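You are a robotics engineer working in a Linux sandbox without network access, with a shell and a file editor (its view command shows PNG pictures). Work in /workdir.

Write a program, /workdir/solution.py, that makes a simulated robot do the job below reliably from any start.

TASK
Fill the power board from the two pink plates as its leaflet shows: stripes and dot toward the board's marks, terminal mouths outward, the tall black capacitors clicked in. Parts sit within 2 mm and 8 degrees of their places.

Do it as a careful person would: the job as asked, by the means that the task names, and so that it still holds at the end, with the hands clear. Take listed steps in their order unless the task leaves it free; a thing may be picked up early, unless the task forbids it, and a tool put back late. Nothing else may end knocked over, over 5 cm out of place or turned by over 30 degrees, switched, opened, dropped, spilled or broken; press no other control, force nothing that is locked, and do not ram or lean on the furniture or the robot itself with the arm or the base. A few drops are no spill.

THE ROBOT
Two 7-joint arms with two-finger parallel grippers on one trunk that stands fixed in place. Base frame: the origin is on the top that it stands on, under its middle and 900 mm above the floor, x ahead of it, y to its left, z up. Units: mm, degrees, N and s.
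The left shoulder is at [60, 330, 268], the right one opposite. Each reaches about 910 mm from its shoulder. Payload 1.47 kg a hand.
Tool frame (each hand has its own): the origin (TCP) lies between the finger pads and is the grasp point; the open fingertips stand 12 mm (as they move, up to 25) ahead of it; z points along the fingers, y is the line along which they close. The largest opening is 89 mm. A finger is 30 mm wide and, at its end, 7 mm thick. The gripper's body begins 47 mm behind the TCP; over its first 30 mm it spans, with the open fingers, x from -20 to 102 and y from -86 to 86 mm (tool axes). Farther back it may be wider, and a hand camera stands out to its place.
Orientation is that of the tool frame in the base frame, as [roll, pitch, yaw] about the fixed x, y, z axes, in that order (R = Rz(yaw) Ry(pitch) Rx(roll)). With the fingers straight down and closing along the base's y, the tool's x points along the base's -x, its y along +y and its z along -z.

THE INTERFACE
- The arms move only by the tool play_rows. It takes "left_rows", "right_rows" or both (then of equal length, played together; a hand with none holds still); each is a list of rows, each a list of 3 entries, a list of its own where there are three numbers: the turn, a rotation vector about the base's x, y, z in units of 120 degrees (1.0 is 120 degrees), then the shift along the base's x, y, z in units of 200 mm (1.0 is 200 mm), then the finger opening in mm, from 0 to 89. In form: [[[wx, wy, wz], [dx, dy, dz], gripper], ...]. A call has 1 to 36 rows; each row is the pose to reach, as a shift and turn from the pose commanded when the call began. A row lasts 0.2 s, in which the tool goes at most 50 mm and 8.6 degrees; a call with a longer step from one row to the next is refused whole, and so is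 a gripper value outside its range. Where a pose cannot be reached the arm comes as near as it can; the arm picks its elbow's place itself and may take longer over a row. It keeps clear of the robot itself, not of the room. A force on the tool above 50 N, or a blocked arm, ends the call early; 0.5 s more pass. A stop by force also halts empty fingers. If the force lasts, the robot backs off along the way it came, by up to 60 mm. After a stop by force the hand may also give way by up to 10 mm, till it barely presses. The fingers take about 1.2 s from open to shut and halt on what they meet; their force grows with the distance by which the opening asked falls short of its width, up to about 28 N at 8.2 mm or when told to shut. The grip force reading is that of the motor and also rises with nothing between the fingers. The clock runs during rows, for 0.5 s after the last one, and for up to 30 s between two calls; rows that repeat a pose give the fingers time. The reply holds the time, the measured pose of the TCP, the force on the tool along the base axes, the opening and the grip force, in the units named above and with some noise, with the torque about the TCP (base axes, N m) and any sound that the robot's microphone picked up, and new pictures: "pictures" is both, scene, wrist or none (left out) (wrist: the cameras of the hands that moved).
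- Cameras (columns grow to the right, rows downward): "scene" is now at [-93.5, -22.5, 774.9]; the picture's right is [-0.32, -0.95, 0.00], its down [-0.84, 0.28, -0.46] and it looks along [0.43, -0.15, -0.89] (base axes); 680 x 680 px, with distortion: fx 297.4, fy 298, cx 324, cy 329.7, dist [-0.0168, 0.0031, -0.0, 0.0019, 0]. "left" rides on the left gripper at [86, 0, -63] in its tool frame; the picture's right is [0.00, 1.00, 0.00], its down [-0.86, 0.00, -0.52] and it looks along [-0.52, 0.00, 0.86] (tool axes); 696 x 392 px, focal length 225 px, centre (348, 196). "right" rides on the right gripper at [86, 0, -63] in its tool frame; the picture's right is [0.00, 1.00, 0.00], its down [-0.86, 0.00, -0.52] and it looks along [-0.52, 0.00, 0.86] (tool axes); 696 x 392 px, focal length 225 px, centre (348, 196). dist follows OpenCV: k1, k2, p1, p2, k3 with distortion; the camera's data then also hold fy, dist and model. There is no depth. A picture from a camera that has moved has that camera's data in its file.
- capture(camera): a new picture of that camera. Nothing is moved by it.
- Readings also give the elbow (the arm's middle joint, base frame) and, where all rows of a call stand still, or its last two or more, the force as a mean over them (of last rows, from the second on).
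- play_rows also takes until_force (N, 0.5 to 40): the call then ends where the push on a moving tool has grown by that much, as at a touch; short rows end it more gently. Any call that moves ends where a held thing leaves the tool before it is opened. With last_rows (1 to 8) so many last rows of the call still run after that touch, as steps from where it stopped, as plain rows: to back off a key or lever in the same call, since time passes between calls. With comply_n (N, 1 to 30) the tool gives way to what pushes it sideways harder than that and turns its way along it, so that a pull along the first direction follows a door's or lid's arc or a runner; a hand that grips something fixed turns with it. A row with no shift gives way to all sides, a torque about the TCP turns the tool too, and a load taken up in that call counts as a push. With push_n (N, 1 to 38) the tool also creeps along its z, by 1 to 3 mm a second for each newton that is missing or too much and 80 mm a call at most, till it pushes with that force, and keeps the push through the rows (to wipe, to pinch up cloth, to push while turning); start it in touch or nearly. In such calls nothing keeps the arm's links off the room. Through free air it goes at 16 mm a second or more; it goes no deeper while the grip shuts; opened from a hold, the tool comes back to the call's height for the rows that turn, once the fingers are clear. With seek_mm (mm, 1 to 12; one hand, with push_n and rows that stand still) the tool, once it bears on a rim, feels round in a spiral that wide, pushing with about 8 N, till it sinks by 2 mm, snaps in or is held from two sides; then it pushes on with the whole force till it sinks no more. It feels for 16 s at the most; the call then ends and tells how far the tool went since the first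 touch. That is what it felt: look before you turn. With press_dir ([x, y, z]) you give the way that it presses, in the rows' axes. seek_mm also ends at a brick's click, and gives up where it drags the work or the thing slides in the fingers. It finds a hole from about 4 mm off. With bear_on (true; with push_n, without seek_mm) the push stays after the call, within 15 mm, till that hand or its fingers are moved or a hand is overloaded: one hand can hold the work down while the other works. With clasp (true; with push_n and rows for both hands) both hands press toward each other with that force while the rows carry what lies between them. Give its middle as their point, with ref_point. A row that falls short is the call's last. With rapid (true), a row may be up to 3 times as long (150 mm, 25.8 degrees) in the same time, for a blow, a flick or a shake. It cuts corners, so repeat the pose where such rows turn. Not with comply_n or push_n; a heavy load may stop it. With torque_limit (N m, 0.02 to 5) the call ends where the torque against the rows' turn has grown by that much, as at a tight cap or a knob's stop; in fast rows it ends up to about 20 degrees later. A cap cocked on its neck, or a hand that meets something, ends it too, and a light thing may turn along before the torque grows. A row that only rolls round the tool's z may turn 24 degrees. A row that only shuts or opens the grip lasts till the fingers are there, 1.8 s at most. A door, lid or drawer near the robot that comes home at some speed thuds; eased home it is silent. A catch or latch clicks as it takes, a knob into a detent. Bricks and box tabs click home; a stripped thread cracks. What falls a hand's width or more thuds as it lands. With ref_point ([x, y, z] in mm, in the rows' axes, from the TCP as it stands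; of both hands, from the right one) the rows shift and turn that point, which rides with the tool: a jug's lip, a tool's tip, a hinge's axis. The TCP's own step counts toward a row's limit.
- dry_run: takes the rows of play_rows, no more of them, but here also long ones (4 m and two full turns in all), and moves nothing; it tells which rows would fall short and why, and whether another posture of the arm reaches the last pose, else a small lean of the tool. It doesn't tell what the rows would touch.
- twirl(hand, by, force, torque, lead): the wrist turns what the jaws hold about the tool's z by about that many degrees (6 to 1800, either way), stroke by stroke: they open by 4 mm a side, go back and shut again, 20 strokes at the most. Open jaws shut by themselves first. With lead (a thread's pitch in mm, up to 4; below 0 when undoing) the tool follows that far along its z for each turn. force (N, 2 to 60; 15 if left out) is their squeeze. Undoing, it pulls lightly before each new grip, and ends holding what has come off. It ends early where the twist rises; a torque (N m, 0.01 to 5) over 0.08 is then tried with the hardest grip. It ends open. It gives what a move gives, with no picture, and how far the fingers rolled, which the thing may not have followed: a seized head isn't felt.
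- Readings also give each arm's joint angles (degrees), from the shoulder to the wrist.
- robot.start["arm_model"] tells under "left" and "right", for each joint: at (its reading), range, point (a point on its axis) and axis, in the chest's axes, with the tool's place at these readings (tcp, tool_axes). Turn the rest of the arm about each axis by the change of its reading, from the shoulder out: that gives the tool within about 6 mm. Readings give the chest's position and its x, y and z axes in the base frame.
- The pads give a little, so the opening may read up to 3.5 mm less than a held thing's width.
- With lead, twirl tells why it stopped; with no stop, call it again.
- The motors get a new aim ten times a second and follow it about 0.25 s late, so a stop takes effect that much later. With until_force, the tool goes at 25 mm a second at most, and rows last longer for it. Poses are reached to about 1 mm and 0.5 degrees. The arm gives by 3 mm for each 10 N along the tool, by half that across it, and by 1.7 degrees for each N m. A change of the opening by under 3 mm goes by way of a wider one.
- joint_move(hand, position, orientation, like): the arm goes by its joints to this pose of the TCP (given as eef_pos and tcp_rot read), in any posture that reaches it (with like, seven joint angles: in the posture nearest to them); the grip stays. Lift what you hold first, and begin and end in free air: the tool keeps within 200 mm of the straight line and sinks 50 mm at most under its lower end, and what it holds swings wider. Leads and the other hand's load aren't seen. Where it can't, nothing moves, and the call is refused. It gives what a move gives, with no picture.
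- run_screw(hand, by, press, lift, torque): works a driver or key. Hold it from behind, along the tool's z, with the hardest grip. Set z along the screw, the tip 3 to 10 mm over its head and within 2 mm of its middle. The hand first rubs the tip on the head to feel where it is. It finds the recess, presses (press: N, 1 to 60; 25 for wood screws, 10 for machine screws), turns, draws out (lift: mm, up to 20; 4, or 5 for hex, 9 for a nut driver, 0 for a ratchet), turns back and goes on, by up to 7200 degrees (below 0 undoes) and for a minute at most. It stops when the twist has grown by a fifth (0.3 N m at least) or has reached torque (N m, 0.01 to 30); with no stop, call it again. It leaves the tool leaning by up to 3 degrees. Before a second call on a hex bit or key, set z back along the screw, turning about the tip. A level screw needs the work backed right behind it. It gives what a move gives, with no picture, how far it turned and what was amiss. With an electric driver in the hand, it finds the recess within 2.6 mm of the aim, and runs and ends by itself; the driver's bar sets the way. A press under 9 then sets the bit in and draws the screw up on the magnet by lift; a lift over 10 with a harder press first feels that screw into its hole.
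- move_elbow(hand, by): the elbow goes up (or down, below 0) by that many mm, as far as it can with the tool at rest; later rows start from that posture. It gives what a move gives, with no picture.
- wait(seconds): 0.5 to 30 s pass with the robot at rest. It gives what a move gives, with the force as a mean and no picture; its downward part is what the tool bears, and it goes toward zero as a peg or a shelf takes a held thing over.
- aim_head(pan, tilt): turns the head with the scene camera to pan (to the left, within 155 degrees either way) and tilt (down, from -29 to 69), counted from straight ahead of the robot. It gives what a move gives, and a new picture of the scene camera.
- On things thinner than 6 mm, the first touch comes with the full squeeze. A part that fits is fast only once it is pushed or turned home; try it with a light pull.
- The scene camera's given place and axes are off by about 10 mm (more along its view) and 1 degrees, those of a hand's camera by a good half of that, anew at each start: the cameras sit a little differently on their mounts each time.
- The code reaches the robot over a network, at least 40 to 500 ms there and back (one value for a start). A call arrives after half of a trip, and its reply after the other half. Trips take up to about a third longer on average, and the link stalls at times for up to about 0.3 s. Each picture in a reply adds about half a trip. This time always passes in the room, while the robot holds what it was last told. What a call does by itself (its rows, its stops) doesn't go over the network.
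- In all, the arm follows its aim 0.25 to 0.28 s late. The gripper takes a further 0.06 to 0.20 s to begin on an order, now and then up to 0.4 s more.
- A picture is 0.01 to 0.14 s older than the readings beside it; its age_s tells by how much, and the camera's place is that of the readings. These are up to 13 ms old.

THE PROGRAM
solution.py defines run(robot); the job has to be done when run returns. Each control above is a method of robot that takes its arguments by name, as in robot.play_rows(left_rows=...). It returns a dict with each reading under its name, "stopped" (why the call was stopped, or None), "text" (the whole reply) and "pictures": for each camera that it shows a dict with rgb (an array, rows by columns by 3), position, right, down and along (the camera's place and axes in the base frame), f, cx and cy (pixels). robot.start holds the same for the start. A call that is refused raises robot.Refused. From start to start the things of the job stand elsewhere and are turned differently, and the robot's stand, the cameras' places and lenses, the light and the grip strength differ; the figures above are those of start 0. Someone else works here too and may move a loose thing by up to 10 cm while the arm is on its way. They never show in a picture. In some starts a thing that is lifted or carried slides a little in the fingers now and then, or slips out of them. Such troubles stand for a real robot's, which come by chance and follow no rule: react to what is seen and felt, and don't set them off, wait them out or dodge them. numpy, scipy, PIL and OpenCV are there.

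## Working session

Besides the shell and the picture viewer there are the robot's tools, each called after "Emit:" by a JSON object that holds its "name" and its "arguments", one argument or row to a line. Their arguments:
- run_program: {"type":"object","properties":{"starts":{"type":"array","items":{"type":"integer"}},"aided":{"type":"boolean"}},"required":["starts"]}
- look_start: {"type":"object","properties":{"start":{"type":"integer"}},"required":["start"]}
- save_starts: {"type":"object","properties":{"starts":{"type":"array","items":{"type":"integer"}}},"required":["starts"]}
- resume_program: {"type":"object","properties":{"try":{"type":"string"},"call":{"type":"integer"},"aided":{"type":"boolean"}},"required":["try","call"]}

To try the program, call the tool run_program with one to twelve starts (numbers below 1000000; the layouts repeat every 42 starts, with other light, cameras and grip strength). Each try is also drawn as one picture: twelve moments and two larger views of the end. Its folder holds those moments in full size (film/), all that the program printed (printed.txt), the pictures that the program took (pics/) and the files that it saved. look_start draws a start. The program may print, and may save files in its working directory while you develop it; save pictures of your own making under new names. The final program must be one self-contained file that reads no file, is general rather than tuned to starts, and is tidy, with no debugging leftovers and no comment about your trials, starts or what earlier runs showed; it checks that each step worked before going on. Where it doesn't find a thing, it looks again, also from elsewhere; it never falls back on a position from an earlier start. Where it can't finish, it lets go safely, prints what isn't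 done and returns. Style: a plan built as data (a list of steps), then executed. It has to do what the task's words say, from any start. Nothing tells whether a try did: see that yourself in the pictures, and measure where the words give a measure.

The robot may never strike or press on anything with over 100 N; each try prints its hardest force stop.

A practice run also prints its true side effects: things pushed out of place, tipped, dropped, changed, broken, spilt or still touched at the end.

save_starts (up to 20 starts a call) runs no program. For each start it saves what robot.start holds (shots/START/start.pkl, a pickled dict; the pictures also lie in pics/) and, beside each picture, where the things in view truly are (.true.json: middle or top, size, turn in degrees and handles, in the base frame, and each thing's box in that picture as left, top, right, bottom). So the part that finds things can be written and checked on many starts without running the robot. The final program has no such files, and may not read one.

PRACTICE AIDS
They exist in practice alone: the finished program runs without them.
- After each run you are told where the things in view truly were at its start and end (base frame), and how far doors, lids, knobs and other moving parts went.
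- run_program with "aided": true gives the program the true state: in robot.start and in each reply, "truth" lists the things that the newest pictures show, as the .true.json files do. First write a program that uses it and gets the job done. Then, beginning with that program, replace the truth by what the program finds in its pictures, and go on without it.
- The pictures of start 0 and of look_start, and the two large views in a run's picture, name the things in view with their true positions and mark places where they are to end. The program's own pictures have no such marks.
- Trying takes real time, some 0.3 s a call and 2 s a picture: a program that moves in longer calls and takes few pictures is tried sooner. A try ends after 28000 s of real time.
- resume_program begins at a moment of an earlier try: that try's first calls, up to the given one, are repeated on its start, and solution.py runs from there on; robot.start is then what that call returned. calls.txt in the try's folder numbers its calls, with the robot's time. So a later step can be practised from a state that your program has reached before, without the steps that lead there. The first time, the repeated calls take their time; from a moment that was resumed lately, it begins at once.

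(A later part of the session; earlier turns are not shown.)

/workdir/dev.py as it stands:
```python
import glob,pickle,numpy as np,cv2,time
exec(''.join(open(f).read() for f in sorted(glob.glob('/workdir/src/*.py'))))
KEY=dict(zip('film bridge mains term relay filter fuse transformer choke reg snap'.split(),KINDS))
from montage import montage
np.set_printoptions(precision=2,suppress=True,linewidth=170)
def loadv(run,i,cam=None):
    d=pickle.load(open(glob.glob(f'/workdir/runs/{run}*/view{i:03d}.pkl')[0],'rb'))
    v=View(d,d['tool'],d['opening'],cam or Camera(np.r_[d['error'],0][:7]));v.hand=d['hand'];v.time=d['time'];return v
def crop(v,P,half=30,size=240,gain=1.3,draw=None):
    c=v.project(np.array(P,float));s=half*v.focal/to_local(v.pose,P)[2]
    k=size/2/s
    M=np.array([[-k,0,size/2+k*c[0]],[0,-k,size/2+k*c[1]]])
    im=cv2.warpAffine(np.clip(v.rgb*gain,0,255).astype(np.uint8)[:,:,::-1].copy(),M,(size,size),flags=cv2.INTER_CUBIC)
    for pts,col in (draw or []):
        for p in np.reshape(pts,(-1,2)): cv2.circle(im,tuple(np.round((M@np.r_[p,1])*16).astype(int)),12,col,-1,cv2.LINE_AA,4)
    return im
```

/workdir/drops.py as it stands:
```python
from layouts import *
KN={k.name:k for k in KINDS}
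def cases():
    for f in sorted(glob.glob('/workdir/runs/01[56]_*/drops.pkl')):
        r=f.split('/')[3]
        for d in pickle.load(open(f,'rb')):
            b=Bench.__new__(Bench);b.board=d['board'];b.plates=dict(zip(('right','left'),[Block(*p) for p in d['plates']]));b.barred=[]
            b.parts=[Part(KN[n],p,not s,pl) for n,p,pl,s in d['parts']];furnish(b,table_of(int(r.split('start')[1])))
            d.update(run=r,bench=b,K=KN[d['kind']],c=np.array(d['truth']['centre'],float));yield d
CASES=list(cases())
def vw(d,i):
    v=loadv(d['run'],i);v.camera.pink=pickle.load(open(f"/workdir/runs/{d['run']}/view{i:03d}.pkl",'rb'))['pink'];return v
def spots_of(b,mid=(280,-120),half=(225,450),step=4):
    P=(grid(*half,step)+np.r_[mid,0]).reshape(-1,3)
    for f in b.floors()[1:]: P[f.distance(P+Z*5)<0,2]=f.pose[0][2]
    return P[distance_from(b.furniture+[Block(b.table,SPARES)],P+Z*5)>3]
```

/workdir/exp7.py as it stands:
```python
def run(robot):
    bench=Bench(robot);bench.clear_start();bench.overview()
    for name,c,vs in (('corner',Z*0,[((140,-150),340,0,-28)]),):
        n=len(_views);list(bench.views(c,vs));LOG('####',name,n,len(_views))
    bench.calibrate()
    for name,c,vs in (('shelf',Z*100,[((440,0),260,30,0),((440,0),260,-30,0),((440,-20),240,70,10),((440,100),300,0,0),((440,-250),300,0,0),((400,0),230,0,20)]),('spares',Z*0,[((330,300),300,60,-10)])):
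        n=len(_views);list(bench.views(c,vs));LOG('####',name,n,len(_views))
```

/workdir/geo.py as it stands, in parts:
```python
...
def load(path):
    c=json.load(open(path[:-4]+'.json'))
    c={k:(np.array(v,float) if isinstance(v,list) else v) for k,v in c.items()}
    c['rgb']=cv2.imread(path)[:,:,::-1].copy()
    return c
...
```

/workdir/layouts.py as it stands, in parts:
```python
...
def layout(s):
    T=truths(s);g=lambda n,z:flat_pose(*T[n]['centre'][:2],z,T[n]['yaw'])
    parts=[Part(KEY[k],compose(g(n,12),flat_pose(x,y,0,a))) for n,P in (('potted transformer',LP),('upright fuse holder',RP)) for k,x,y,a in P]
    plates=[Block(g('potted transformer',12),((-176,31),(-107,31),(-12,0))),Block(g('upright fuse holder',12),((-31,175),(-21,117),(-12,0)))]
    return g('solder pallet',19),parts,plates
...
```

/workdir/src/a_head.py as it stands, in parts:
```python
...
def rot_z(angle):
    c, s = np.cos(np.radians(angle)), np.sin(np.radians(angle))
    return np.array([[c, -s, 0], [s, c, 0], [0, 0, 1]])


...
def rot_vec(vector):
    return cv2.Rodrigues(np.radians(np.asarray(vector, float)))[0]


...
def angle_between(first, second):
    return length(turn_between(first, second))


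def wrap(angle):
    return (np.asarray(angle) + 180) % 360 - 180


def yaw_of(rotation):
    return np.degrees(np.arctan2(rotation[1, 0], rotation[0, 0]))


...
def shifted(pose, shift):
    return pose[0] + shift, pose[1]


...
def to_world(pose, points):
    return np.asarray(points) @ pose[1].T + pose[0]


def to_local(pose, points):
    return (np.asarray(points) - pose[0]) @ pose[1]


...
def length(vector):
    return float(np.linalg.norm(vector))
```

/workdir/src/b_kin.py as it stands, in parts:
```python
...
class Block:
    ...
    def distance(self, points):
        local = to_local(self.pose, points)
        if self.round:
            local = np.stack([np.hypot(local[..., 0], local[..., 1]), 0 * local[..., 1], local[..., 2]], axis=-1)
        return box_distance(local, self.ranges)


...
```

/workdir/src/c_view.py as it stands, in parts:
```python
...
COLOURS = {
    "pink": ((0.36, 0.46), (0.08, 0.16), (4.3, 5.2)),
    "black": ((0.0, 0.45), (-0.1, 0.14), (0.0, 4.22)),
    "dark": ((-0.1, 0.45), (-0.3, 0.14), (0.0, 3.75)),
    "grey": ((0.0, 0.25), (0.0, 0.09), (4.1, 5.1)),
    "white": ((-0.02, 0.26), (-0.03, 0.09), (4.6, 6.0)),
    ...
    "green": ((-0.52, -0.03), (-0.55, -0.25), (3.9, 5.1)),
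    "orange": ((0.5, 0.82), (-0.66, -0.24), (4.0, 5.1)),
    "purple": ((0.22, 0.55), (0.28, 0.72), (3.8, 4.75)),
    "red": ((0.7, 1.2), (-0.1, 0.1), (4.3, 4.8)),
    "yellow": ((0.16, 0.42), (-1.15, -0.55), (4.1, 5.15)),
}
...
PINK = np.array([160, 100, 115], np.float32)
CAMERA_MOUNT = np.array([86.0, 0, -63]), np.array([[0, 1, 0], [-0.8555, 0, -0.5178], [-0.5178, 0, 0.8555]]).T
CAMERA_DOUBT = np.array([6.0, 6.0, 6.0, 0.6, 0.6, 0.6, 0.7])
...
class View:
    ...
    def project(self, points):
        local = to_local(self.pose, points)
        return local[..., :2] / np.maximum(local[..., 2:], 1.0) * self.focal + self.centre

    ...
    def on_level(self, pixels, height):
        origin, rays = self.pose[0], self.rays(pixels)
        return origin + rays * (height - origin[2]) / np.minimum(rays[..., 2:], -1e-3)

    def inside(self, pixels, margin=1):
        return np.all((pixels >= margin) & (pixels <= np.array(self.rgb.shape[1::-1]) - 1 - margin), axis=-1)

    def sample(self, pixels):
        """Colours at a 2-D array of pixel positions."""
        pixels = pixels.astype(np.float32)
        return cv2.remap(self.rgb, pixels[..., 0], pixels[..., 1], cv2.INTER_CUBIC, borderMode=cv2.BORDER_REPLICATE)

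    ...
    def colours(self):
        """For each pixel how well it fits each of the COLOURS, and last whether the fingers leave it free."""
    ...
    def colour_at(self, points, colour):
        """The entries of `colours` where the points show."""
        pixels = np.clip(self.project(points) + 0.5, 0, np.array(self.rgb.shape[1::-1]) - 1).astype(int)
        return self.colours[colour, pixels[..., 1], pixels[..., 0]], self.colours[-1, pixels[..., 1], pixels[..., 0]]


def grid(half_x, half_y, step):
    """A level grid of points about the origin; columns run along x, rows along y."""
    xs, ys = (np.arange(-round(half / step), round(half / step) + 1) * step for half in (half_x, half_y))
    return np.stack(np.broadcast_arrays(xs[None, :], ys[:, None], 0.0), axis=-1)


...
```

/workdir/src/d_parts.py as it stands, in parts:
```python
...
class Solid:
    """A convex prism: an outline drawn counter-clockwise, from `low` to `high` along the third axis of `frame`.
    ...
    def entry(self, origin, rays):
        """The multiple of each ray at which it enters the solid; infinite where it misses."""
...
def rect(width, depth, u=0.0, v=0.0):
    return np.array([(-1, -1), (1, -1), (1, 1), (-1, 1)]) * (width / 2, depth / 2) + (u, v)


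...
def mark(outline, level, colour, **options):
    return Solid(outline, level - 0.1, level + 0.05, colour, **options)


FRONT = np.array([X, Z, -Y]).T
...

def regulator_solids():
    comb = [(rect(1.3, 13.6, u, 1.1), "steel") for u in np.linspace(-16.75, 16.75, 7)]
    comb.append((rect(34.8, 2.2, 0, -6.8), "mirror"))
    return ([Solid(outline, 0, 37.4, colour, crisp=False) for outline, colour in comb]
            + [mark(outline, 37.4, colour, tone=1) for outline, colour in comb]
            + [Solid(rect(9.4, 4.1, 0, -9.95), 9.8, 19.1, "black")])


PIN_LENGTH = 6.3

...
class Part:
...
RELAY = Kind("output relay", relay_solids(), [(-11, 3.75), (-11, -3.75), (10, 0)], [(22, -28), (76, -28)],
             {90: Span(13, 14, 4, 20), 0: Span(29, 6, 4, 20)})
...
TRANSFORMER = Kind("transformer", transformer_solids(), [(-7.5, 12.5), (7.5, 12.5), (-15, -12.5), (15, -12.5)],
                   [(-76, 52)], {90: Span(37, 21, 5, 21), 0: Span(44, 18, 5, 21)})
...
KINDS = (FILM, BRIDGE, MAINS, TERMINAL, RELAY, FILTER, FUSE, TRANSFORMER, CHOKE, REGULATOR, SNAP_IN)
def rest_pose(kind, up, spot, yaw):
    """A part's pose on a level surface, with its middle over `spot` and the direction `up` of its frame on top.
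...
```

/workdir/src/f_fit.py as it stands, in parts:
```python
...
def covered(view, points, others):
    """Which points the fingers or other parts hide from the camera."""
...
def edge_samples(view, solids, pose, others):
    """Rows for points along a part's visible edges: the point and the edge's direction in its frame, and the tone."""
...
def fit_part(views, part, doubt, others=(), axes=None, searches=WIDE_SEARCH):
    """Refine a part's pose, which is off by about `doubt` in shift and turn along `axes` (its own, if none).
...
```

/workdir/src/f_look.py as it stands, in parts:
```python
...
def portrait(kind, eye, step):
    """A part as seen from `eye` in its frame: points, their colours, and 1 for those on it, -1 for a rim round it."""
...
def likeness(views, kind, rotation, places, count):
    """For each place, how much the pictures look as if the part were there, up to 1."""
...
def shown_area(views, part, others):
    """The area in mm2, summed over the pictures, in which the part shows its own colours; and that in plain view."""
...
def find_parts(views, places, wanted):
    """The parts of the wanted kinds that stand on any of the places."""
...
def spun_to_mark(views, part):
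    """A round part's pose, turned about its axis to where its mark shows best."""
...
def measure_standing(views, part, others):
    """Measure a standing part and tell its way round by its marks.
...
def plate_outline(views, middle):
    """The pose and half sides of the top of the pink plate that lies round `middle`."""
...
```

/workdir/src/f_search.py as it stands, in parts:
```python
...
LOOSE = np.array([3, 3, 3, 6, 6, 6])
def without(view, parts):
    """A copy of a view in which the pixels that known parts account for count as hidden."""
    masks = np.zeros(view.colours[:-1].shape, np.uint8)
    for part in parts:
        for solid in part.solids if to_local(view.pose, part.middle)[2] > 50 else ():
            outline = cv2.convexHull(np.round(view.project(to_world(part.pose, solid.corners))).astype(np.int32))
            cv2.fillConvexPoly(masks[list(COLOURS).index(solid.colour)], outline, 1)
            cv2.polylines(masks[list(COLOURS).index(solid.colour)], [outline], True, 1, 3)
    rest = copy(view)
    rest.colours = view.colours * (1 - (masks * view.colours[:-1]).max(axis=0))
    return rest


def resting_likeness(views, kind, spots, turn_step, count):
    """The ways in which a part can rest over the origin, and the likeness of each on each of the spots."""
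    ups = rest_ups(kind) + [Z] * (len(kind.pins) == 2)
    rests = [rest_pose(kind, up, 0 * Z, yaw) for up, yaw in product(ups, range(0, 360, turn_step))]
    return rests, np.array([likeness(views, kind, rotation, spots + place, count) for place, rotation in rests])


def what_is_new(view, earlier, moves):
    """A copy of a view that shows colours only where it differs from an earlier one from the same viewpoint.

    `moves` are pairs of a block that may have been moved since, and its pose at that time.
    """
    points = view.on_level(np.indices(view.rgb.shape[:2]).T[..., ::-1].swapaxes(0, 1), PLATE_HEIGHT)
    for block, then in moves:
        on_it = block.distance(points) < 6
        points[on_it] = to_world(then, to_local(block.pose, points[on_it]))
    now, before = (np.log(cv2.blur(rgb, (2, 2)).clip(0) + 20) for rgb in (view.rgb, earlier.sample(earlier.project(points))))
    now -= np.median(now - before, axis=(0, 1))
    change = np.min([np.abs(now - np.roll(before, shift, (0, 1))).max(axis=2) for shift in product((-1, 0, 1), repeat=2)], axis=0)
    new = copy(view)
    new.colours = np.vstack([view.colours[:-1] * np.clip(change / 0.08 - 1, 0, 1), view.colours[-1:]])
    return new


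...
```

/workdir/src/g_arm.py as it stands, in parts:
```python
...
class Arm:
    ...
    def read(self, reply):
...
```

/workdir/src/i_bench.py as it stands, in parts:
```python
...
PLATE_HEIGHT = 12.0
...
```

View /workdir/v/a.png

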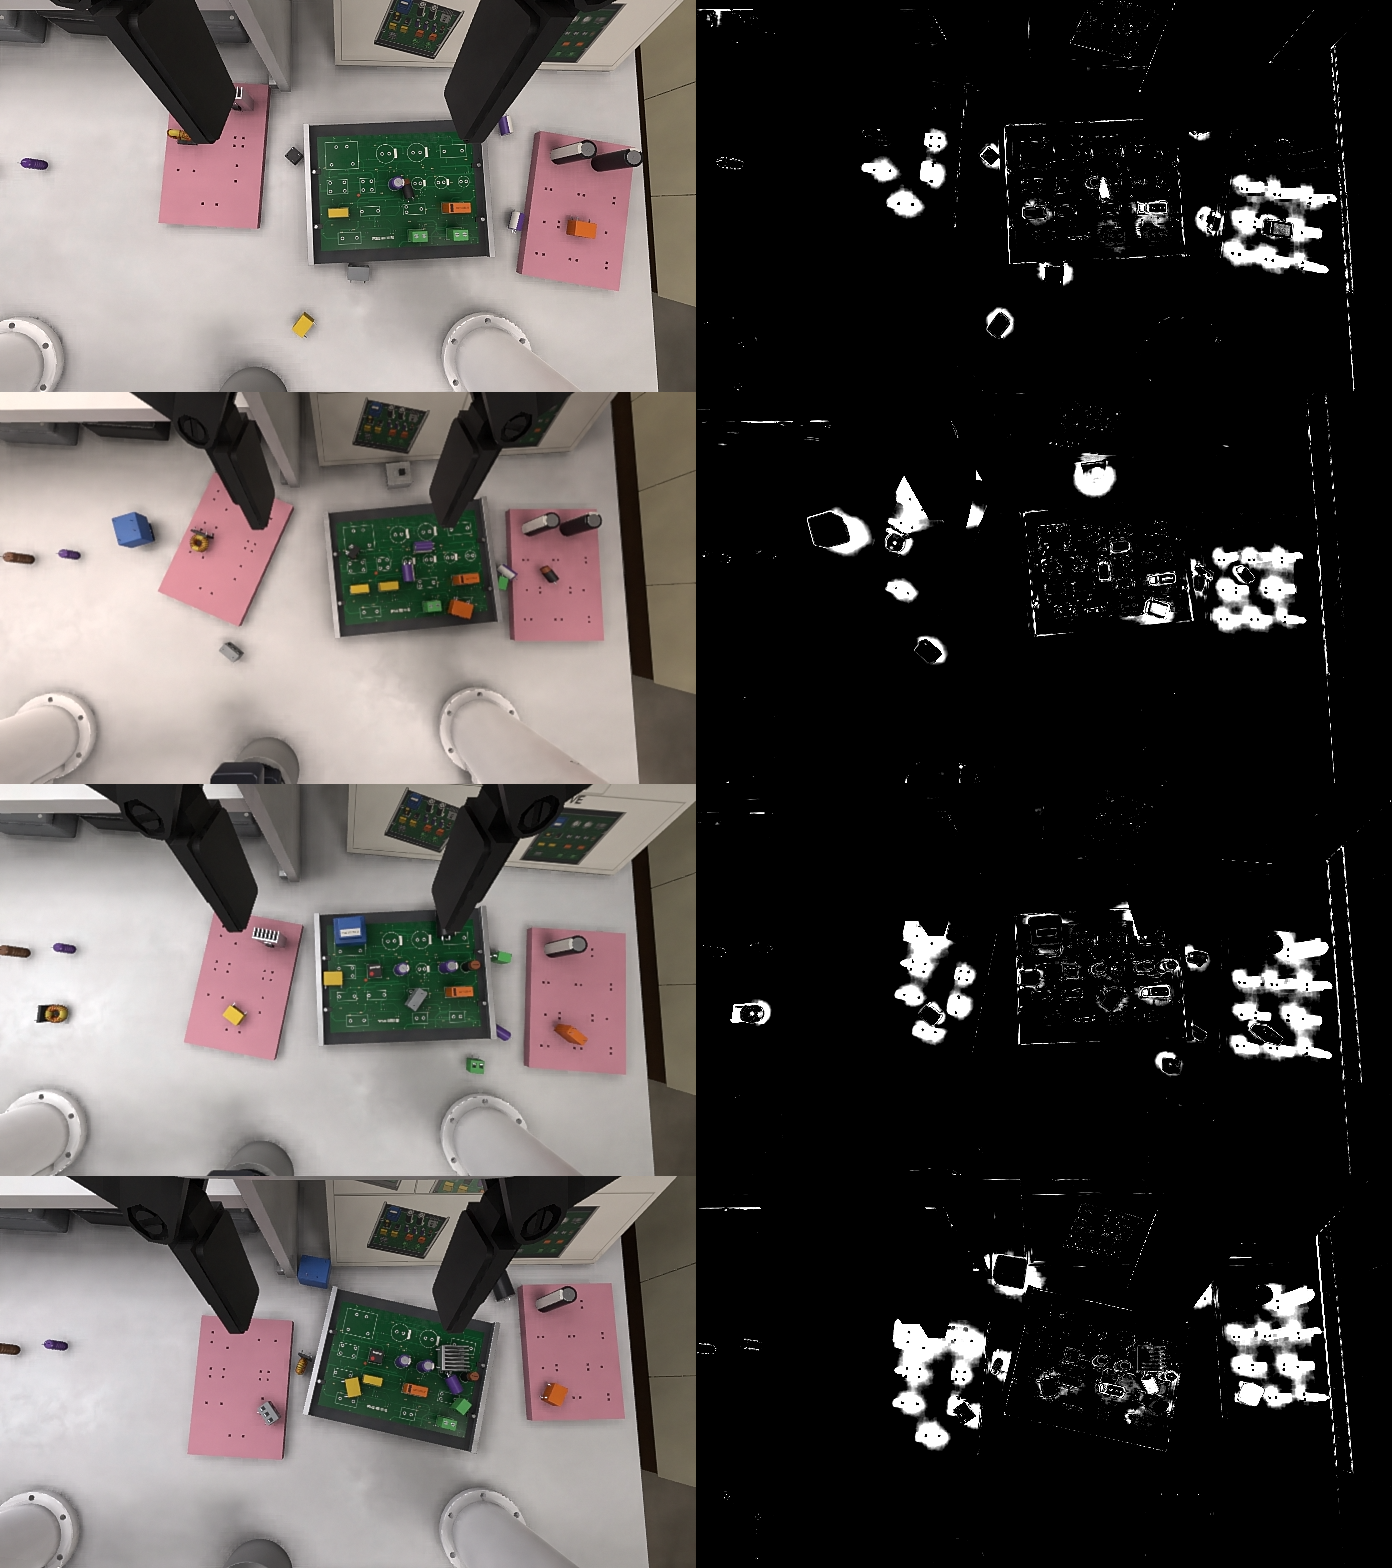

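```bash
cd /workdir; export OMP_NUM_THREADS=1 OPENBLAS_NUM_THREADS=1; python - <<'E'
s=open('src/f_search.py').read()
s=s[:s.index('def what_is_new')]
s+='''def what_is_new(view, earlier, moves, parts):
    """A copy of a view with colours only where it differs from an earlier one and no known part accounts for that.

    `moves` are pairs of a block that may have been moved since, and its pose at that time.
    """
    points = view.on_level(np.dstack(np.indices(view.rgb.shape[:2])[::-1]), PLATE_HEIGHT)
    for block, then in moves:
        on_it = block.distance(points) < 6
        points[on_it] = to_world(then, to_local(block.pose, points[on_it]))
    now, before = (np.log(cv2.blur(rgb, (2, 2)).clip(0) + 20) for rgb in (view.rgb, earlier.sample(earlier.project(points))))
    now -= np.median(now - before, axis=(0, 1))
    change = np.min([np.abs(now - np.roll(before, shift, (0, 1))).max(axis=2)
                     for shift in product((-1, 0, 1), repeat=2)], axis=0)
    new = without(view, parts)
    new.colours *= np.clip(change / 0.08 - 1, 0, 1)
    new.colours[colour_index("white")], new.colours[-1] = 0, view.colours[-1]
    return new


def likely_spots(view, kind, spots):
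    """The spots at which the picture may show the part, the likeliest first."""
    own = view.colours[[colour_index(solid.colour) for solid in kind.solids]].max(axis=0)
    pixels = view.project(spots + Z * 10).astype(np.float32)
    promise = cv2.remap(cv2.blur(own, (9, 9)), pixels[None], None, cv2.INTER_LINEAR)[0]
    spots = spots[np.argsort(-promise)[:min(1500, np.sum(promise > 0.1))]]
    scores = resting_likeness([view], kind, spots, 45, 60)[1].max(axis=0) if len(spots) else np.zeros(1)
    while scores.max() > 0.2:
        spot = spots[scores.argmax()]
        yield scores.max(), spot
        scores[np.linalg.norm(spots - spot, axis=1) < 30] = 0


def about_middle(kind, pose, rotation):
    """The pose with another orientation and the same middle."""
    return to_world(pose, kind.middle) - rotation @ kind.middle, rotation


def polish(views, kind, pose):
    """Tilt and shift a rough pose till its colours fit best; gives the pose and its likeness."""
    random = np.random.default_rng(0)
    for turn, shift in ((14, 2.5), (10, 2), (6, 1.2), (4, 0.8)):
        shifts = np.array(list(product((0, -shift, shift), repeat=3)))
        tries = [pose] + [about_middle(kind, pose, rot_vec(random.normal(0, turn, 3)) @ pose[1]) for _ in range(14)]
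        scores = np.array([likeness(views, kind, rotation, place + shifts, 150) for place, rotation in tries])
        best, move = np.unravel_index(scores.argmax(), scores.shape)
        pose = shifted(tries[best], shifts[move])
    return pose, scores.max()


def pin_evidence(views, part, others):
    """How clearly thin lines show in the pictures where the part has its pins."""
    total = 0.0
    for view, tip in product(views, part.kind.tips):
        points = tip + np.linspace(0.6, 4.6, 6)[:, None] * Z
        eye = to_local(part.pose, view.pose[0])
        behind = np.min([solid.entry(eye, points - eye) for solid in part.solids], axis=0) < 1
        points = to_world(part.pose, points)
        shown = ~behind & ~covered(view, points, others) & view.inside(view.project(points), 6)
        if shown.sum() > 2:
            across = np.cross(part.pose[1][:, 2], points[0] - view.pose[0])
            lines = points[shown] + np.arange(-2.4, 2.5, 0.4)[:, None, None] * across / length(across)
            light = np.log(view.sample(view.project(lines)).clip(0) + 20)
            left, middle, right = light[:-8], light[4:-4], light[8:]
            ridge = np.abs(middle - (left + right) / 2) - np.abs(left - right) / 2
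            total += min(ridge.mean(axis=(1, 2)).max(), 0.25) - 0.05
    return total


def same_outline(kind):
    """The turns about a part's middle that leave its outline about as it is."""
    sides = np.ptp(kind.ranges, axis=1)
    return [turn for turn in Rotation.create_group("O").as_matrix()
            if np.abs(np.abs(turn) @ sides - sides).max() < 4.9 + 3 * (kind is TRANSFORMER)
            and not (kind.round and abs(turn[1, 1] - 1) > 0.1) and not (kind.two_way and turn[1, 1] + turn[1, 0] < -0.1)]


def judge(views, part, others):
    """Fit a part's pose by its edges; gives the pose, the share of them borne out, and all evidence for it."""
    pose, share = fit_part(views, part, LOOSE, others)
    if part.kind.round:
        pose = spun_to_mark(views, Part(part.kind, pose))
    fitted = Part(part.kind, pose)
    matching, plain = shown_area(views, fitted, others)
    return pose, share, share + 1.5 * matching / max(plain, 1) + pin_evidence(views, fitted, others) / len(views)


def recognise(views, kind, spot, others):
    """The part that lies or stands about `spot`, in any attitude, or None."""
    views = [without(view, others) for view in views]
    spots = (spot + grid(15, 15, 3)[..., None, :] + np.array([-5, 2, 10, 18])[:, None] * Z).reshape(-1, 3)
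    rests, scores = resting_likeness(views, kind, spots, 20, 45)
    rough = []
    for index in np.argsort(-scores.max(axis=1)):
        pose = shifted(rests[index], spots[scores[index].argmax()])
        if len(rough) < 5 and all(angle_between(pose[1] @ turn, other[1]) > 35 for other in rough for turn in same_outline(kind)):
            rough.append(pose)
    polished = sorted((polish(views, kind, pose) for pose in rough), key=lambda item: -item[1])
    fits = [judge(views, Part(kind, pose), others) for pose, _ in polished[:3]]
    best = max(fits, key=lambda fit: fit[2])[0]
    fits += [judge(views, Part(kind, about_middle(kind, best, best[1] @ turn)), others) for turn in same_outline(kind)]
    pose, share, evidence = max(fits, key=lambda fit: fit[2])
    rival = max([fit[2] for fit in fits if not is_alike(kind, fit[0], pose)], default=0)
    return Part(kind, pose), share, evidence, evidence - rival, polished[0][1]


def is_alike(kind, first, second):
    return any(angle_between(first[1] @ rot_z(turn), second[1]) < 25 for turn in ((0, 180) if kind.two_way else (0,)))


'''
s=s.replace("list(COLOURS).index(","colour_index(")
open('src/f_search.py','w').write(s)
s=open('src/f_look.py').read().replace("list(COLOURS).index(","colour_index(");open('src/f_look.py','w').write(s)
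s=open('src/c_view.py').read().replace('''CAMERA_MOUNT = ''','''colour_index = list(COLOURS).index
CAMERA_MOUNT = ''',1);open('src/c_view.py','w').write(s)
E
cat >> drops.py <<'E'
def wire(v,part):
    P=edge_samples(v,part.solids,part.pose,[])[:,:3]
    pins=np.array([t+Z*k for t in part.kind.tips for k in (0,)])
    return [(v.project(to_world(part.pose,P[::2])),(0,0,255)),(v.project(to_world(part.pose,pins)),(255,255,0))]
def show(d,views,part,text,size=150,n=3):
    row=[crop(v,part.middle,30,size,1.2,wire(v,part)) for v in views[:n]]
    row+=[row[0]*0]*(n-len(row));im=np.hstack(row);cv2.putText(im,text,(2,12),0,0.42,(0,0,0),3);cv2.putText(im,text,(2,12),0,0.42,(0,255,255),1);return im
def sheet(ims,cols=3,name='v/a.png'):
    ims=list(ims)
    while len(ims)%cols: ims.append(ims[0]*0)
    cv2.imwrite(name,np.vstack([np.hstack(ims[i:i+cols]) for i in range(0,len(ims),cols)]))
E
cat > t_rec.py <<'E'
from drops import *
import sys
from multiprocessing import Pool
def one(n):
    d=CASES[n];t=time.time();b=d['bench'];views=[vw(d,i) for i in d['close'][:3]]
    spot=spots_of(b,d['c'][:2]+np.random.default_rng(n).uniform(-6,6,2),(0,0));spot=spot[0] if len(spot) else d['c']*(1,1,0)
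    others=[p for p in b.parts if length(p.middle-d['c'])>8]
    p,share,ev,margin,like=recognise(views,d['K'],spot,others)
    T=d['truth'];tilt=np.degrees(np.arccos(p.pose[1][2,2]))
    c=to_world(p.pose,p.kind.middle-Z*PIN_LENGTH/2)
    line='%d %s v%d like %.2f share %.2f ev %.2f margin %.2f off %.1f tilt %.0f/%d yaw %.0f/%d %.0fs'%(n,d['kind'][:9],len(views),like,share,ev,margin,length(c-d['c']),tilt,T['tilt'],yaw_of(p.pose[1]),T['yaw'],time.time()-t)
    bad=length(c-d['c'])>3 or abs(tilt-T['tilt'])>10
    return line+' BAD'*int(bad),show(d,views,p,'%d %.2f %.2f %.2f'%(n,share,ev,margin)),p.pose
if __name__=='__main__':
    N=[int(a) for a in sys.argv[1:]] or [n for n,d in enumerate(CASES) if len(d['close'])>1 and n not in (12,37,51,62,70,71)]
    R=Pool(2).map(one,N,1)
    pickle.dump(dict(zip(N,R)),open('/tmp/rec.pkl','wb'))
    for r in R: print(r[0])
    sheet([r[1] for r in R[:30]]);
    if len(R)>30: sheet([r[1] for r in R[30:]],name='v/b.png')
E
pgrep -af t_plan; tail -n +5 /tmp/plan1.txt | sed 's/^\([0-9]*\).*| tran/\1 tran/'; timeout 560 python t_rec.py
```

```text
21 tran l 0/15 c5.7 r2,2 h66 13+8s | ring l 180/0 c0.9 r2,1 h61 1+1s | regu l 90/5 c1.4 r1,2 h72 1+1s | snap r 0/0 c2.7 r1,2 h78 y-12 2+1s | snap r 180/0 c3.0 r1,2 h100 y-12 5+2s
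33 tran l 180/0 c1.5 r1,2 h61 0+1s | ring l 180/0 c1.3 r1,1 h65 0+0s | regu l 90/0 c1.0 r1,1 h70 0+0s | snap r 0/0 c2.3 r1,1 h67 y-12 1+0s | snap r 180/-5 c3.0 r1,2 h74 y-12 3+1s
Traceback (most recent call last):
  File "/workdir/t_plan.py", line 30, in <module>
    r=Course(h,m.hold.width,load,b.furniture,sky).route(q,w.joints)
  File "<string>", line 335, in route
  File "<string>", line 312, in is_free
  File "<string>", line 312, in <genexpr>
  File "<string>", line 305, in leeway
  File "<string>", line 124, in tool_pose
  File "<string>", line 115, in arm_frames
TypeError: unsupported operand type(s) for *: 'NoneType' and 'int'
0 film capa v3 like 0.90 share 0.68 ev 2.36 margin 0.44 off 0.9 tilt 92/90 yaw -68/113 3s
1 bridge re v3 like 0.67 share 0.76 ev 1.93 margin 0.22 off 0.7 tilt 2/0 yaw -129/-131 4s
2 output re v3 like 0.81 share 0.93 ev 2.52 margin 0.52 off 0.8 tilt 179/180 yaw -172/-172 4s
4 regulator v3 like 0.79 share 0.42 ev 1.77 margin 0.04 off 3.7 tilt 90/90 yaw -73/72 7s BAD
5 film capa v2 like 0.78 share 0.96 ev 2.35 margin 0.41 off 0.7 tilt 90/90 yaw -73/-72 2s
6 film capa v2 like 0.90 share 0.96 ev 2.49 margin 0.37 off 0.4 tilt 89/90 yaw -19/-18 2s
7 mains ter v2 like 0.62 share 0.58 ev 2.03 margin 0.10 off 32.8 tilt 80/90 yaw -95/-33 3s BAD
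9 output te v3 like 0.70 share 0.93 ev 2.33 margin 0.02 off 0.3 tilt 89/90 yaw 180/0 4s
10 output re v3 like 0.90 share 0.90 ev 2.58 margin 0.15 off 0.9 tilt 90/90 yaw 171/171 3s
11 output re v3 like 0.61 share 0.50 ev 1.47 margin 0.02 off 15.4 tilt 104/53 yaw 93/-10 3s BAD
13 filter ca v3 like 0.87 share 0.92 ev 2.57 margin 0.49 off 0.3 tilt 90/89 yaw 132/134 4s
14 transform v3 like 0.91 share 0.88 ev 2.21 margin 0.32 off 0.6 tilt 1/0 yaw -25/-25 7s
15 ring chok v2 like 0.86 share 0.71 ev 2.15 margin 0.25 off 1.7 tilt 100/98 yaw 39/40 4s
17 bridge re v3 like 0.88 share 0.82 ev 2.97 margin 0.00 off 1.2 tilt 178/180 yaw -43/-43 4s
19 output re v3 like 0.95 share 0.80 ev 2.74 margin 0.23 off 0.5 tilt 89/90 yaw -100/-100 3s
20 filter ca v3 like 0.81 share 0.93 ev 2.39 margin 1.07 off 1.4 tilt 91/90 yaw -82/-80 3s
21 filter ca v2 like 0.77 share 0.83 ev 2.61 margin 0.71 off 1.0 tilt 87/90 yaw 76/74 2s
22 fuse hold v3 like 0.89 share 0.87 ev 2.36 margin 1.01 off 1.4 tilt 91/90 yaw -76/106 4s
23 transform v3 like 0.91 share 0.86 ev 2.19 margin 0.24 off 0.3 tilt 0/0 yaw -3/-3 7s
24 ring chok v3 like 0.71 share 0.76 ev 2.43 margin 1.21 off 1.2 tilt 101/98 yaw 133/-47 4s
25 regulator v2 like 0.60 share 0.65 ev 2.12 margin 0.11 off 4.2 tilt 176/0 yaw 77/-92 3s BAD
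26 bridge re v3 like 0.87 share 0.83 ev 2.81 margin 0.01 off 0.6 tilt 89/90 yaw 13/43 3s
28 output te v3 like 0.89 share 0.89 ev 2.40 margin 0.05 off 0.9 tilt 90/90 yaw 75/153 4s
29 output re v3 like 0.92 share 0.75 ev 2.60 margin 0.09 off 0.5 tilt 89/90 yaw -108/-106 3s
30 filter ca v3 like 0.83 share 0.82 ev 2.40 margin 0.70 off 0.7 tilt 88/90 yaw -84/-84 3s
31 filter ca v3 like 0.83 share 0.71 ev 1.95 margin 0.04 off 4.2 tilt 110/90 yaw -140/-176 3s BAD
32 filter ca v3 like 0.79 share 0.93 ev 2.62 margin 0.93 off 0.4 tilt 118/118 yaw 97/95 3s
33 fuse hold v3 like 0.89 share 0.89 ev 2.44 margin 1.34 off 0.7 tilt 94/90 yaw 122/126 4s
34 transform v3 like 0.95 share 0.98 ev 2.83 margin 0.60 off 0.8 tilt 179/180 yaw 16/17 6s
35 ring chok v3 like 0.79 share 0.65 ev 1.85 margin 0.78 off 1.2 tilt 93/98 yaw -115/-114 5s
36 regulator v3 like 0.39 share 0.40 ev 1.67 margin 0.06 off 14.4 tilt 79/90 yaw 110/6 7s BAD
38 mains ter v3 like 0.82 share 0.88 ev 2.57 margin 0.10 off 0.6 tilt 179/180 yaw 85/85 5s
39 output re v3 like 0.86 share 0.97 ev 2.60 margin 0.31 off 0.8 tilt 89/90 yaw 155/30 2s
40 filter ca v3 like 0.76 share 0.87 ev 2.32 margin 0.47 off 1.0 tilt 92/90 yaw -173/-172 3s
41 fuse hold v3 like 0.94 share 0.88 ev 2.33 margin 0.92 off 0.7 tilt 92/90 yaw -141/-137 3s
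42 transform v2 like 0.92 share 0.93 ev 2.63 margin 0.62 off 0.6 tilt 178/180 yaw -50/-49 4s
44 regulator v3 like 0.52 share 0.42 ev 1.86 margin 0.02 off 16.0 tilt 103/104 yaw 91/88 5s BAD
45 film capa v3 like 0.86 share 0.78 ev 2.28 margin 0.31 off 0.5 tilt 88/90 yaw 10/8 3s
46 output re v3 like 0.90 share 0.95 ev 2.71 margin 0.12 off 0.8 tilt 89/90 yaw -1/-1 2s
47 filter ca v3 like 0.85 share 0.95 ev 2.57 margin 0.12 off 0.3 tilt 92/90 yaw -117/-118 3s
48 transform v3 like 0.94 share 0.87 ev 2.23 margin 0.33 off 1.0 tilt 1/0 yaw -44/-45 4s
49 ring chok v3 like 0.80 share 0.80 ev 1.89 margin 0.76 off 1.1 tilt 5/0 yaw 98/-82 4s
50 regulator v3 like 0.60 share 0.47 ev 1.84 margin 0.07 off 27.0 tilt 103/0 yaw -18/-79 4s BAD
52 film capa v3 like 0.96 share 0.75 ev 2.41 margin 0.27 off 2.1 tilt 101/90 yaw -88/91 3s BAD
53 film capa v3 like 0.93 share 0.94 ev 2.62 margin 0.43 off 0.4 tilt 87/90 yaw 53/-127 2s
54 mains ter v3 like 0.90 share 0.80 ev 2.42 margin 0.05 off 0.5 tilt 179/180 yaw 145/145 3s
56 output te v3 like 0.92 share 0.91 ev 2.41 margin 0.03 off 1.0 tilt 89/90 yaw 120/75 3s
57 output re v3 like 0.85 share 0.91 ev 2.68 margin 0.55 off 1.5 tilt 180/180 yaw -130/-130 3s
58 filter ca v3 like 0.93 share 0.97 ev 2.57 margin 1.13 off 0.7 tilt 90/90 yaw 144/147 2s
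59 transform v3 like 0.90 share 0.70 ev 2.03 margin 0.54 off 0.7 tilt 1/0 yaw -85/-85 5s
60 ring chok v2 like 0.83 share 0.78 ev 2.40 margin 1.17 off 8.2 tilt 91/98 yaw -4/-2 2s BAD
61 regulator v3 like 0.85 share 0.53 ev 1.86 margin 0.16 off 3.1 tilt 4/0 yaw -100/-101 5s BAD
63 film capa v3 like 0.95 share 0.80 ev 2.54 margin 0.38 off 1.1 tilt 91/90 yaw 11/10 2s
64 mains ter v3 like 0.87 share 0.93 ev 2.50 margin 0.14 off 0.8 tilt 91/90 yaw 35/-145 4s
65 output te v3 like 0.75 share 0.72 ev 1.93 margin 0.04 off 8.6 tilt 89/90 yaw -128/163 3s BAD
66 output re v3 like 0.15 share 0.24 ev 0.37 margin 0.05 off 37.5 tilt 25/90 yaw 158/-37 2s BAD
67 transform v2 like 0.89 share 0.95 ev 2.48 margin 0.49 off 1.0 tilt 179/180 yaw -102/-101 3s
68 ring chok v3 like 0.71 share 0.63 ev 2.28 margin 0.92 off 0.8 tilt 88/87 yaw 163/158 3s
69 regulator v3 like 0.54 share 0.50 ev 1.45 margin 0.17 off 11.1 tilt 150/90 yaw -71/-1 4s BAD
```

```bash
cd /workdir; export OMP_NUM_THREADS=1 OPENBLAS_NUM_THREADS=1; python - <<'E'
from drops import *
R=pickle.load(open('/tmp/rec.pkl','rb'))
sheet([R[n][1] for n in R if 'BAD' in R[n][0]]+[R[n][1] for n in (9,26,28,56,54,17)])
E
```

```text
(no output)
```

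View /workdir/v/a.png

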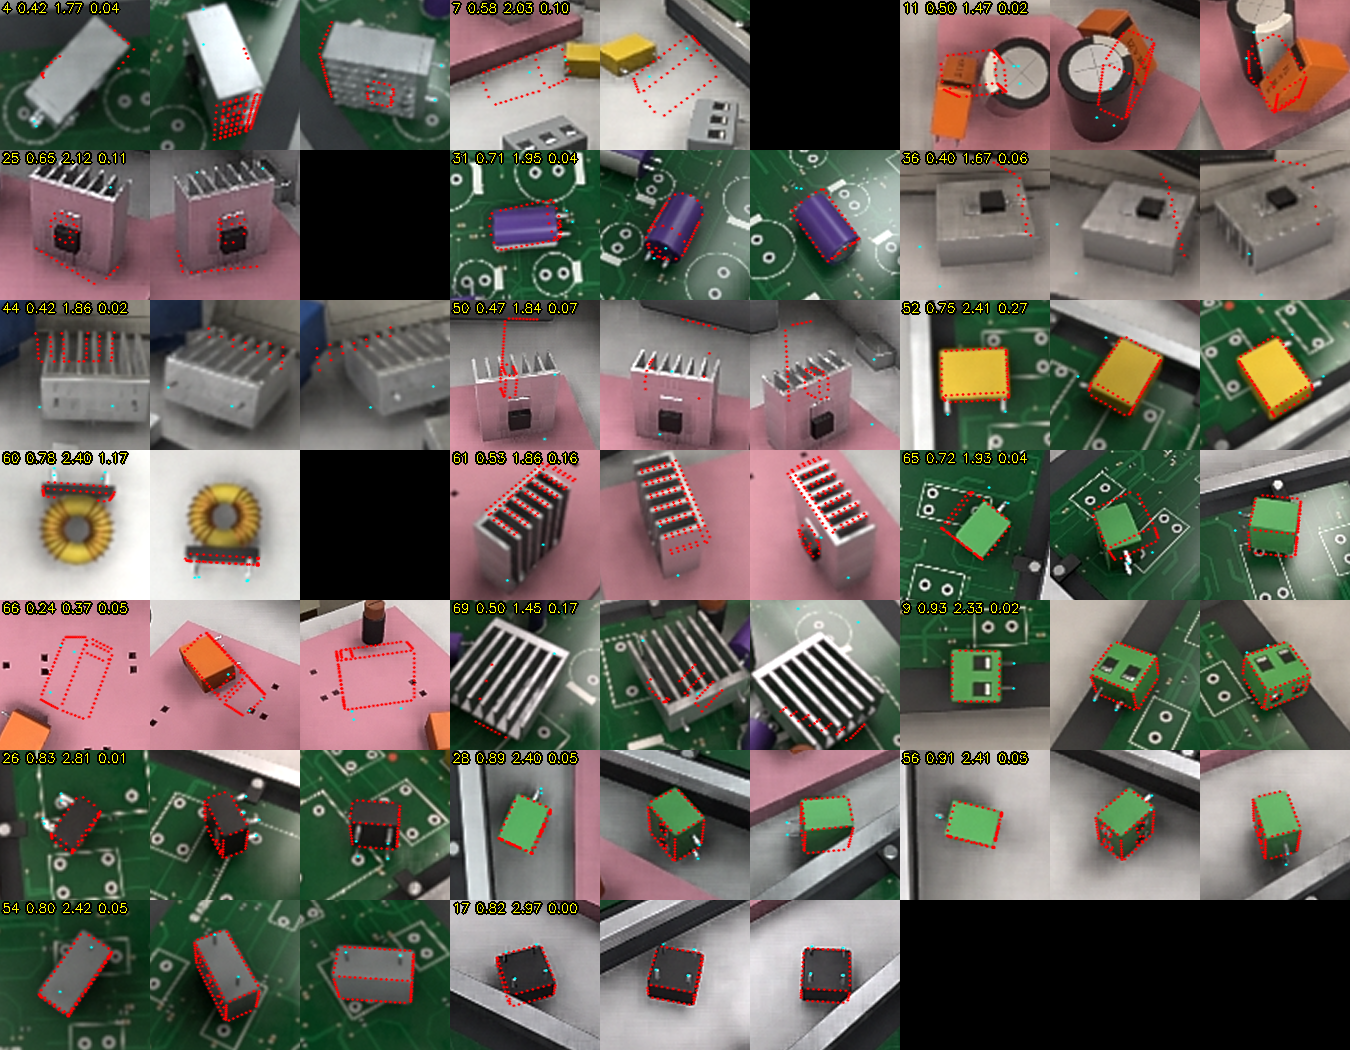

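```bash
cd /workdir; export OMP_NUM_THREADS=1 OPENBLAS_NUM_THREADS=1; python - <<'E'
from drops import *
ims=[]
for n,k in ((44,0),(44,1),(69,0),(69,2),(69,3),(36,0),(36,2),(4,3)):
    d=CASES[n];ims.append(crop(vw(d,d['close'][k]),d['c'],32,340,1.3))
sheet(ims,4)
R=pickle.load(open('/tmp/rec.pkl','rb'))
# colour traits of the body on well fitted cases
from collections import defaultdict
S=defaultdict(list)
for n in list(R):
    d=CASES[n];pose=R[n][2]
    if n==66: pose=rest_pose(RELAY,Y,np.r_[d['c'][:2],12],-127)
    elif 'BAD' in R[n][0]: continue
    for i in d['close']:
        v=vw(d,i);v.colours;logs=np.log(v.rgb*(PINK/v.camera.pink)+15);T=np.dstack([logs[...,0]-logs[...,1],logs[...,2]-logs[...,1],logs.mean(2)])
        P,C,G=portrait(d['K'],to_local(pose,v.pose[0]),1.0);P=to_world(pose,P[G>0]);C=C[G>0];ok=~covered(v,P,d['bench'].parts)&v.inside(v.project(P),2)
        px=np.round(v.project(P[ok])).astype(int);f=v.colour_at(P[ok],C[ok])[0]
        for c in set(C[ok]):
            m=C[ok]==c
            if m.sum()>25: S[d['kind'][:9],list(COLOURS)[c]].append(np.r_[np.median(T[px[m,1],px[m,0]],0),f[m].mean(),n])
for k,v in sorted(S.items()):
    v=np.array(v);print(k,len(v),'lo',v.min(0)[:3],'hi',v.max(0)[:3],'fit %.2f min %.2f (%d)'%(v[:,3].mean(),v[:,3].min(),v[v[:,3].argmin(),4]))
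E
```

```text
('bridge re', 'black') 15 lo [ 0.05 -0.01  3.74] hi [0.09 0.04 4.19] fit 0.84 min 0.67 (1)
('bridge re', 'white') 5 lo [0.09 0.01 4.75] hi [0.12 0.02 5.  ] fit 0.90 min 0.77 (1)
('film capa', 'yellow') 22 lo [ 0.22 -1.17  4.54] hi [ 0.26 -0.54  4.94] fit 0.82 min 0.55 (5)
('filter ca', 'purple') 37 lo [0.21 0.3  4.03] hi [0.4  0.64 4.58] fit 0.80 min 0.50 (20)
('filter ca', 'white') 29 lo [-0.03 -0.05  4.06] hi [0.36 0.13 5.33] fit 0.79 min 0.00 (58)
('fuse hold', 'black') 15 lo [0.06 0.   3.67] hi [0.15 0.06 4.13] fit 0.92 min 0.82 (33)
('fuse hold', 'brown') 15 lo [ 0.4  -0.26  3.92] hi [ 0.59 -0.11  4.53] fit 0.73 min 0.35 (22)
('mains ter', 'dark') 1 lo [-0.09 -0.07  3.3 ] hi [-0.09 -0.07  3.3 ] fit 0.81 min 0.81 (54)
('mains ter', 'grey') 15 lo [0.02 0.03 4.53] hi [0.09 0.06 5.02] fit 0.90 min 0.73 (54)
('mains ter', 'white') 1 lo [0.28 0.08 4.29] hi [0.28 0.08 4.29] fit 0.11 min 0.11 (64)
('output re', 'orange') 40 lo [ 0.42 -0.78  4.35] hi [0.7  0.13 5.13] fit 0.65 min 0.00 (66)
('output te', 'green') 15 lo [-0.49 -0.49  4.44] hi [-0.36 -0.34  4.95] fit 0.80 min 0.52 (28)
('ring chok', 'black') 20 lo [ 0.01 -0.02  3.21] hi [0.27 0.05 4.09] fit 0.82 min 0.58 (35)
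('ring chok', 'copper') 20 lo [ 0.34 -0.57  3.79] hi [ 0.54 -0.4   4.38] fit 0.76 min 0.57 (24)
('ring chok', 'yellow') 19 lo [ 0.2  -0.74  3.92] hi [ 0.32 -0.17  4.73] fit 0.50 min 0.00 (68)
('transform', 'blue') 21 lo [-0.35  0.38  3.9 ] hi [-0.13  0.49  4.53] fit 0.89 min 0.78 (59)
('transform', 'white') 14 lo [ 0.09 -0.01  4.93] hi [0.12 0.03 5.27] fit 0.90 min 0.85 (14)
```

View /workdir/v/a.png

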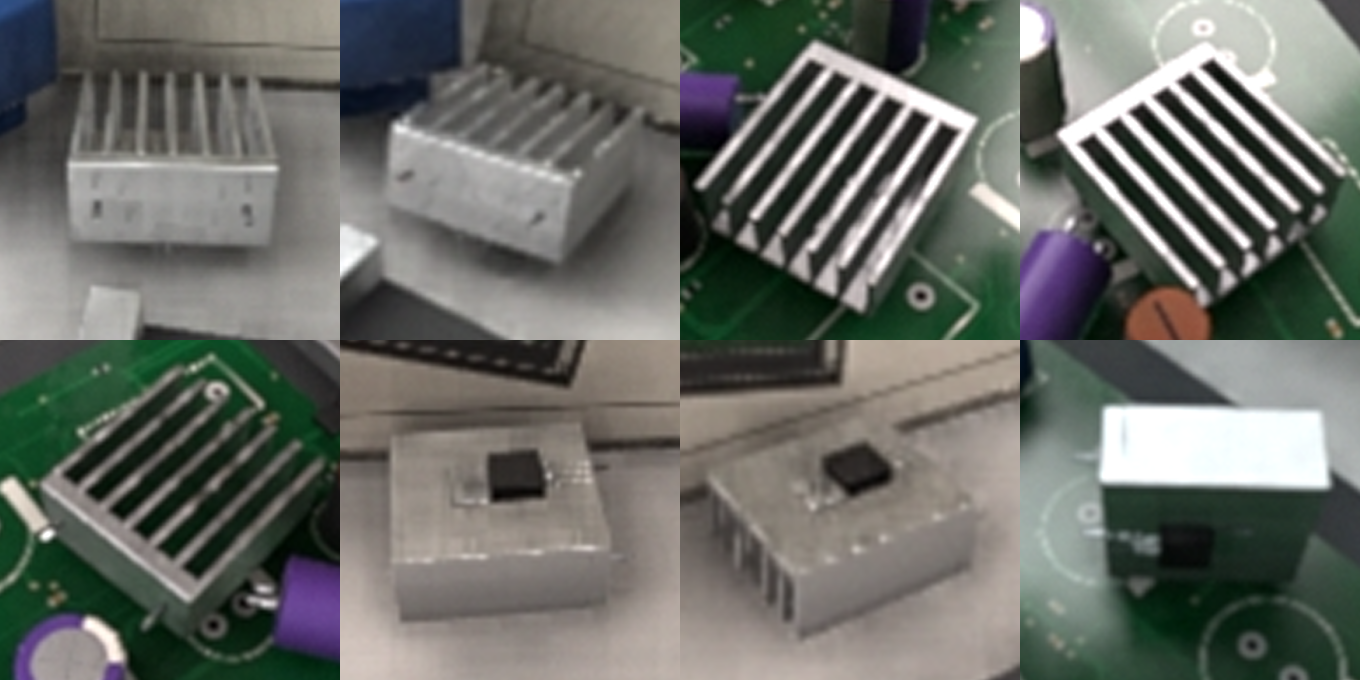

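```bash
cd /workdir; export OMP_NUM_THREADS=1 OPENBLAS_NUM_THREADS=1; cp -r src /tmp/src_before_reg; cat > t_stand.py <<'E'
"""survey regression on the plate views of full runs"""
from layouts import *
import sys,re
from multiprocessing import Pool
def one(run):
    s=int(run.split('start')[1]);L=open(f'runs/{run}/log.txt').read().split('\n');out=[];V=[];groups=[]
    for l in L:
        if 'VIEW' in l: V.append(int(l.split()[1]))
        if l.strip().startswith('find_parts') and (not groups or V[-1]-groups[-1][-1]>2): groups.append(V[-3:])
    board,parts,plates=layout(s)
    for g in groups[:2]:
        views=[loadv(run,i) for i in g];k=int(views[0].hand=='right');P=parts[7:] if k else parts[:7]
        if len({v.hand for v in views})>1: continue
        pose,half=plate_outline(views,to_world(plates[k].pose,np.mean(plates[k].ranges,1))*(1,1,0)+Z*12)
        found=find_parts(views,to_world(pose,grid(*half-5,3).reshape(-1,3)),[p.kind for p in (P if not k else parts)])
        for f in found:
            sh,m=measure_standing(views,f,[o for o in found if o is not f]);t=min(P,key=lambda p:length(p.pose[0]-f.pose[0]))
            a=float(wrap(yaw_of(f.pose[1])-yaw_of(t.pose[1])));a=float(wrap(2*a)/2) if f.kind.two_way else a
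            out.append((f.kind.name,sh,min(m,999),length(f.pose[0]-t.pose[0]),abs(a),f.kind is not t.kind))
        if len(found)!=len(P): print(run,'found',len(found),'of',len(P))
    return out
if __name__=='__main__':
    runs=[d[5:] for p in sys.argv[1:] for d in sorted(glob.glob(f'runs/{p}_*'))]
    R=sum(Pool(2).map(one,runs,1),[])
    for k in KINDS:
        a=np.array([r[1:] for r in R if r[0]==k.name],float)
        print('%-18s n%d share %.2f min %.2f margin min %.0f off max %.1f yaw max %.0f wrong %d'%(k.name,len(a),a[:,0].mean(),a[:,0].min(),a[:,1].min(),a[:,2].max(),a[:,3].max(),a[:,4].sum()))
E
time python t_stand.py 013 2>&1 | tail -14
python - <<'E'
s=open('src/d_parts.py').read()
a=s.index('def regulator_solids');b=s.index('PIN_LENGTH =')
s=s[:a]+'''def regulator_solids():
    fins = np.linspace(-16.75, 16.75, 7)
    return [Solid(rect(34.8, 15.8), 0, 37.4, "steel"), Solid(rect(9.4, 4.1, 0, -9.95), 9.8, 19.1, "black"),
            mark(rect(34.8, 2.2, 0, -6.8), 37.4, "mirror", tone=1),
            *(mark(rect(1.3, 13.6, u, 1.1), 37.4, "steel", tone=1) for u in fins),
            *(mark(rect(1.3, 33.9, u, 20.45), 7.9, "steel", frame=rot_z(180) @ FRONT, tone=1) for u in fins)]


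'''+s[b:]
open('src/d_parts.py','w').write(s)
s=open('src/c_view.py').read()
s=s.replace('"orange": ((0.5, 0.82), (-0.66, -0.24), (4.0, 5.1))','"orange": ((0.5, 0.82), (-0.85, -0.24), (4.0, 5.15))').replace('(-1.15, -0.55), (4.1, 5.15)','(-1.25, -0.5), (4.0, 5.15)').replace('"black": ((0.0, 0.45), (-0.1, 0.14), (0.0, 4.22))','"black": ((0.0, 0.45), (-0.1, 0.14), (0.0, 4.22))')
open('src/c_view.py','w').write(s)
E
time python t_stand.py 013 2>&1 | tail -14
```

```text
013_start131 found 3 of 7
013_start132 found 3 of 7
013_start134 found 3 of 7
013_start136 found 3 of 7
film capacitor     n17 share 0.92 min 0.57 margin min 999 off max 22.0 yaw max 8 wrong 0
bridge rectifier   n8 share 0.90 min 0.82 margin min 219 off max 1.3 yaw max 1 wrong 0
mains terminal     n8 share 0.94 min 0.83 margin min 138 off max 1.7 yaw max 1 wrong 0
Traceback (most recent call last):
  File "/workdir/t_stand.py", line 27, in <module>
    print('%-18s n%d share %.2f min %.2f margin min %.0f off max %.1f yaw max %.0f wrong %d'%(k.name,len(a),a[:,0].mean(),a[:,0].min(),a[:,1].min(),a[:,2].max(),a[:,3].max(),a[:,4].sum()))
                                                                                                            ~^^^^^
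IndexError: too many indices for array: array is 1-dimensional, but 2 were indexed
013_start131 found 3 of 7
013_start132 found 3 of 7
013_start134 found 3 of 7
013_start136 found 3 of 7
film capacitor     n17 share 0.91 min 0.53 margin min 999 off max 22.5 yaw max 12 wrong 0
bridge rectifier   n8 share 0.90 min 0.82 margin min 219 off max 1.3 yaw max 1 wrong 0
mains terminal     n8 share 0.94 min 0.83 margin min 138 off max 1.7 yaw max 1 wrong 0
Traceback (most recent call last):
  File "/workdir/t_stand.py", line 27, in <module>
    print('%-18s n%d share %.2f min %.2f margin min %.0f off max %.1f yaw max %.0f wrong %d'%(k.name,len(a),a[:,0].mean(),a[:,0].min(),a[:,1].min(),a[:,2].max(),a[:,3].max(),a[:,4].sum()))
                                                                                                            ~^^^^^
IndexError: too many indices for array: array is 1-dimensional, but 2 were indexed
real	0m41.668s
user	1m20.427s
sys	0m0.659s

real	0m46.511s
user	1m26.762s
sys	0m0.591s
```

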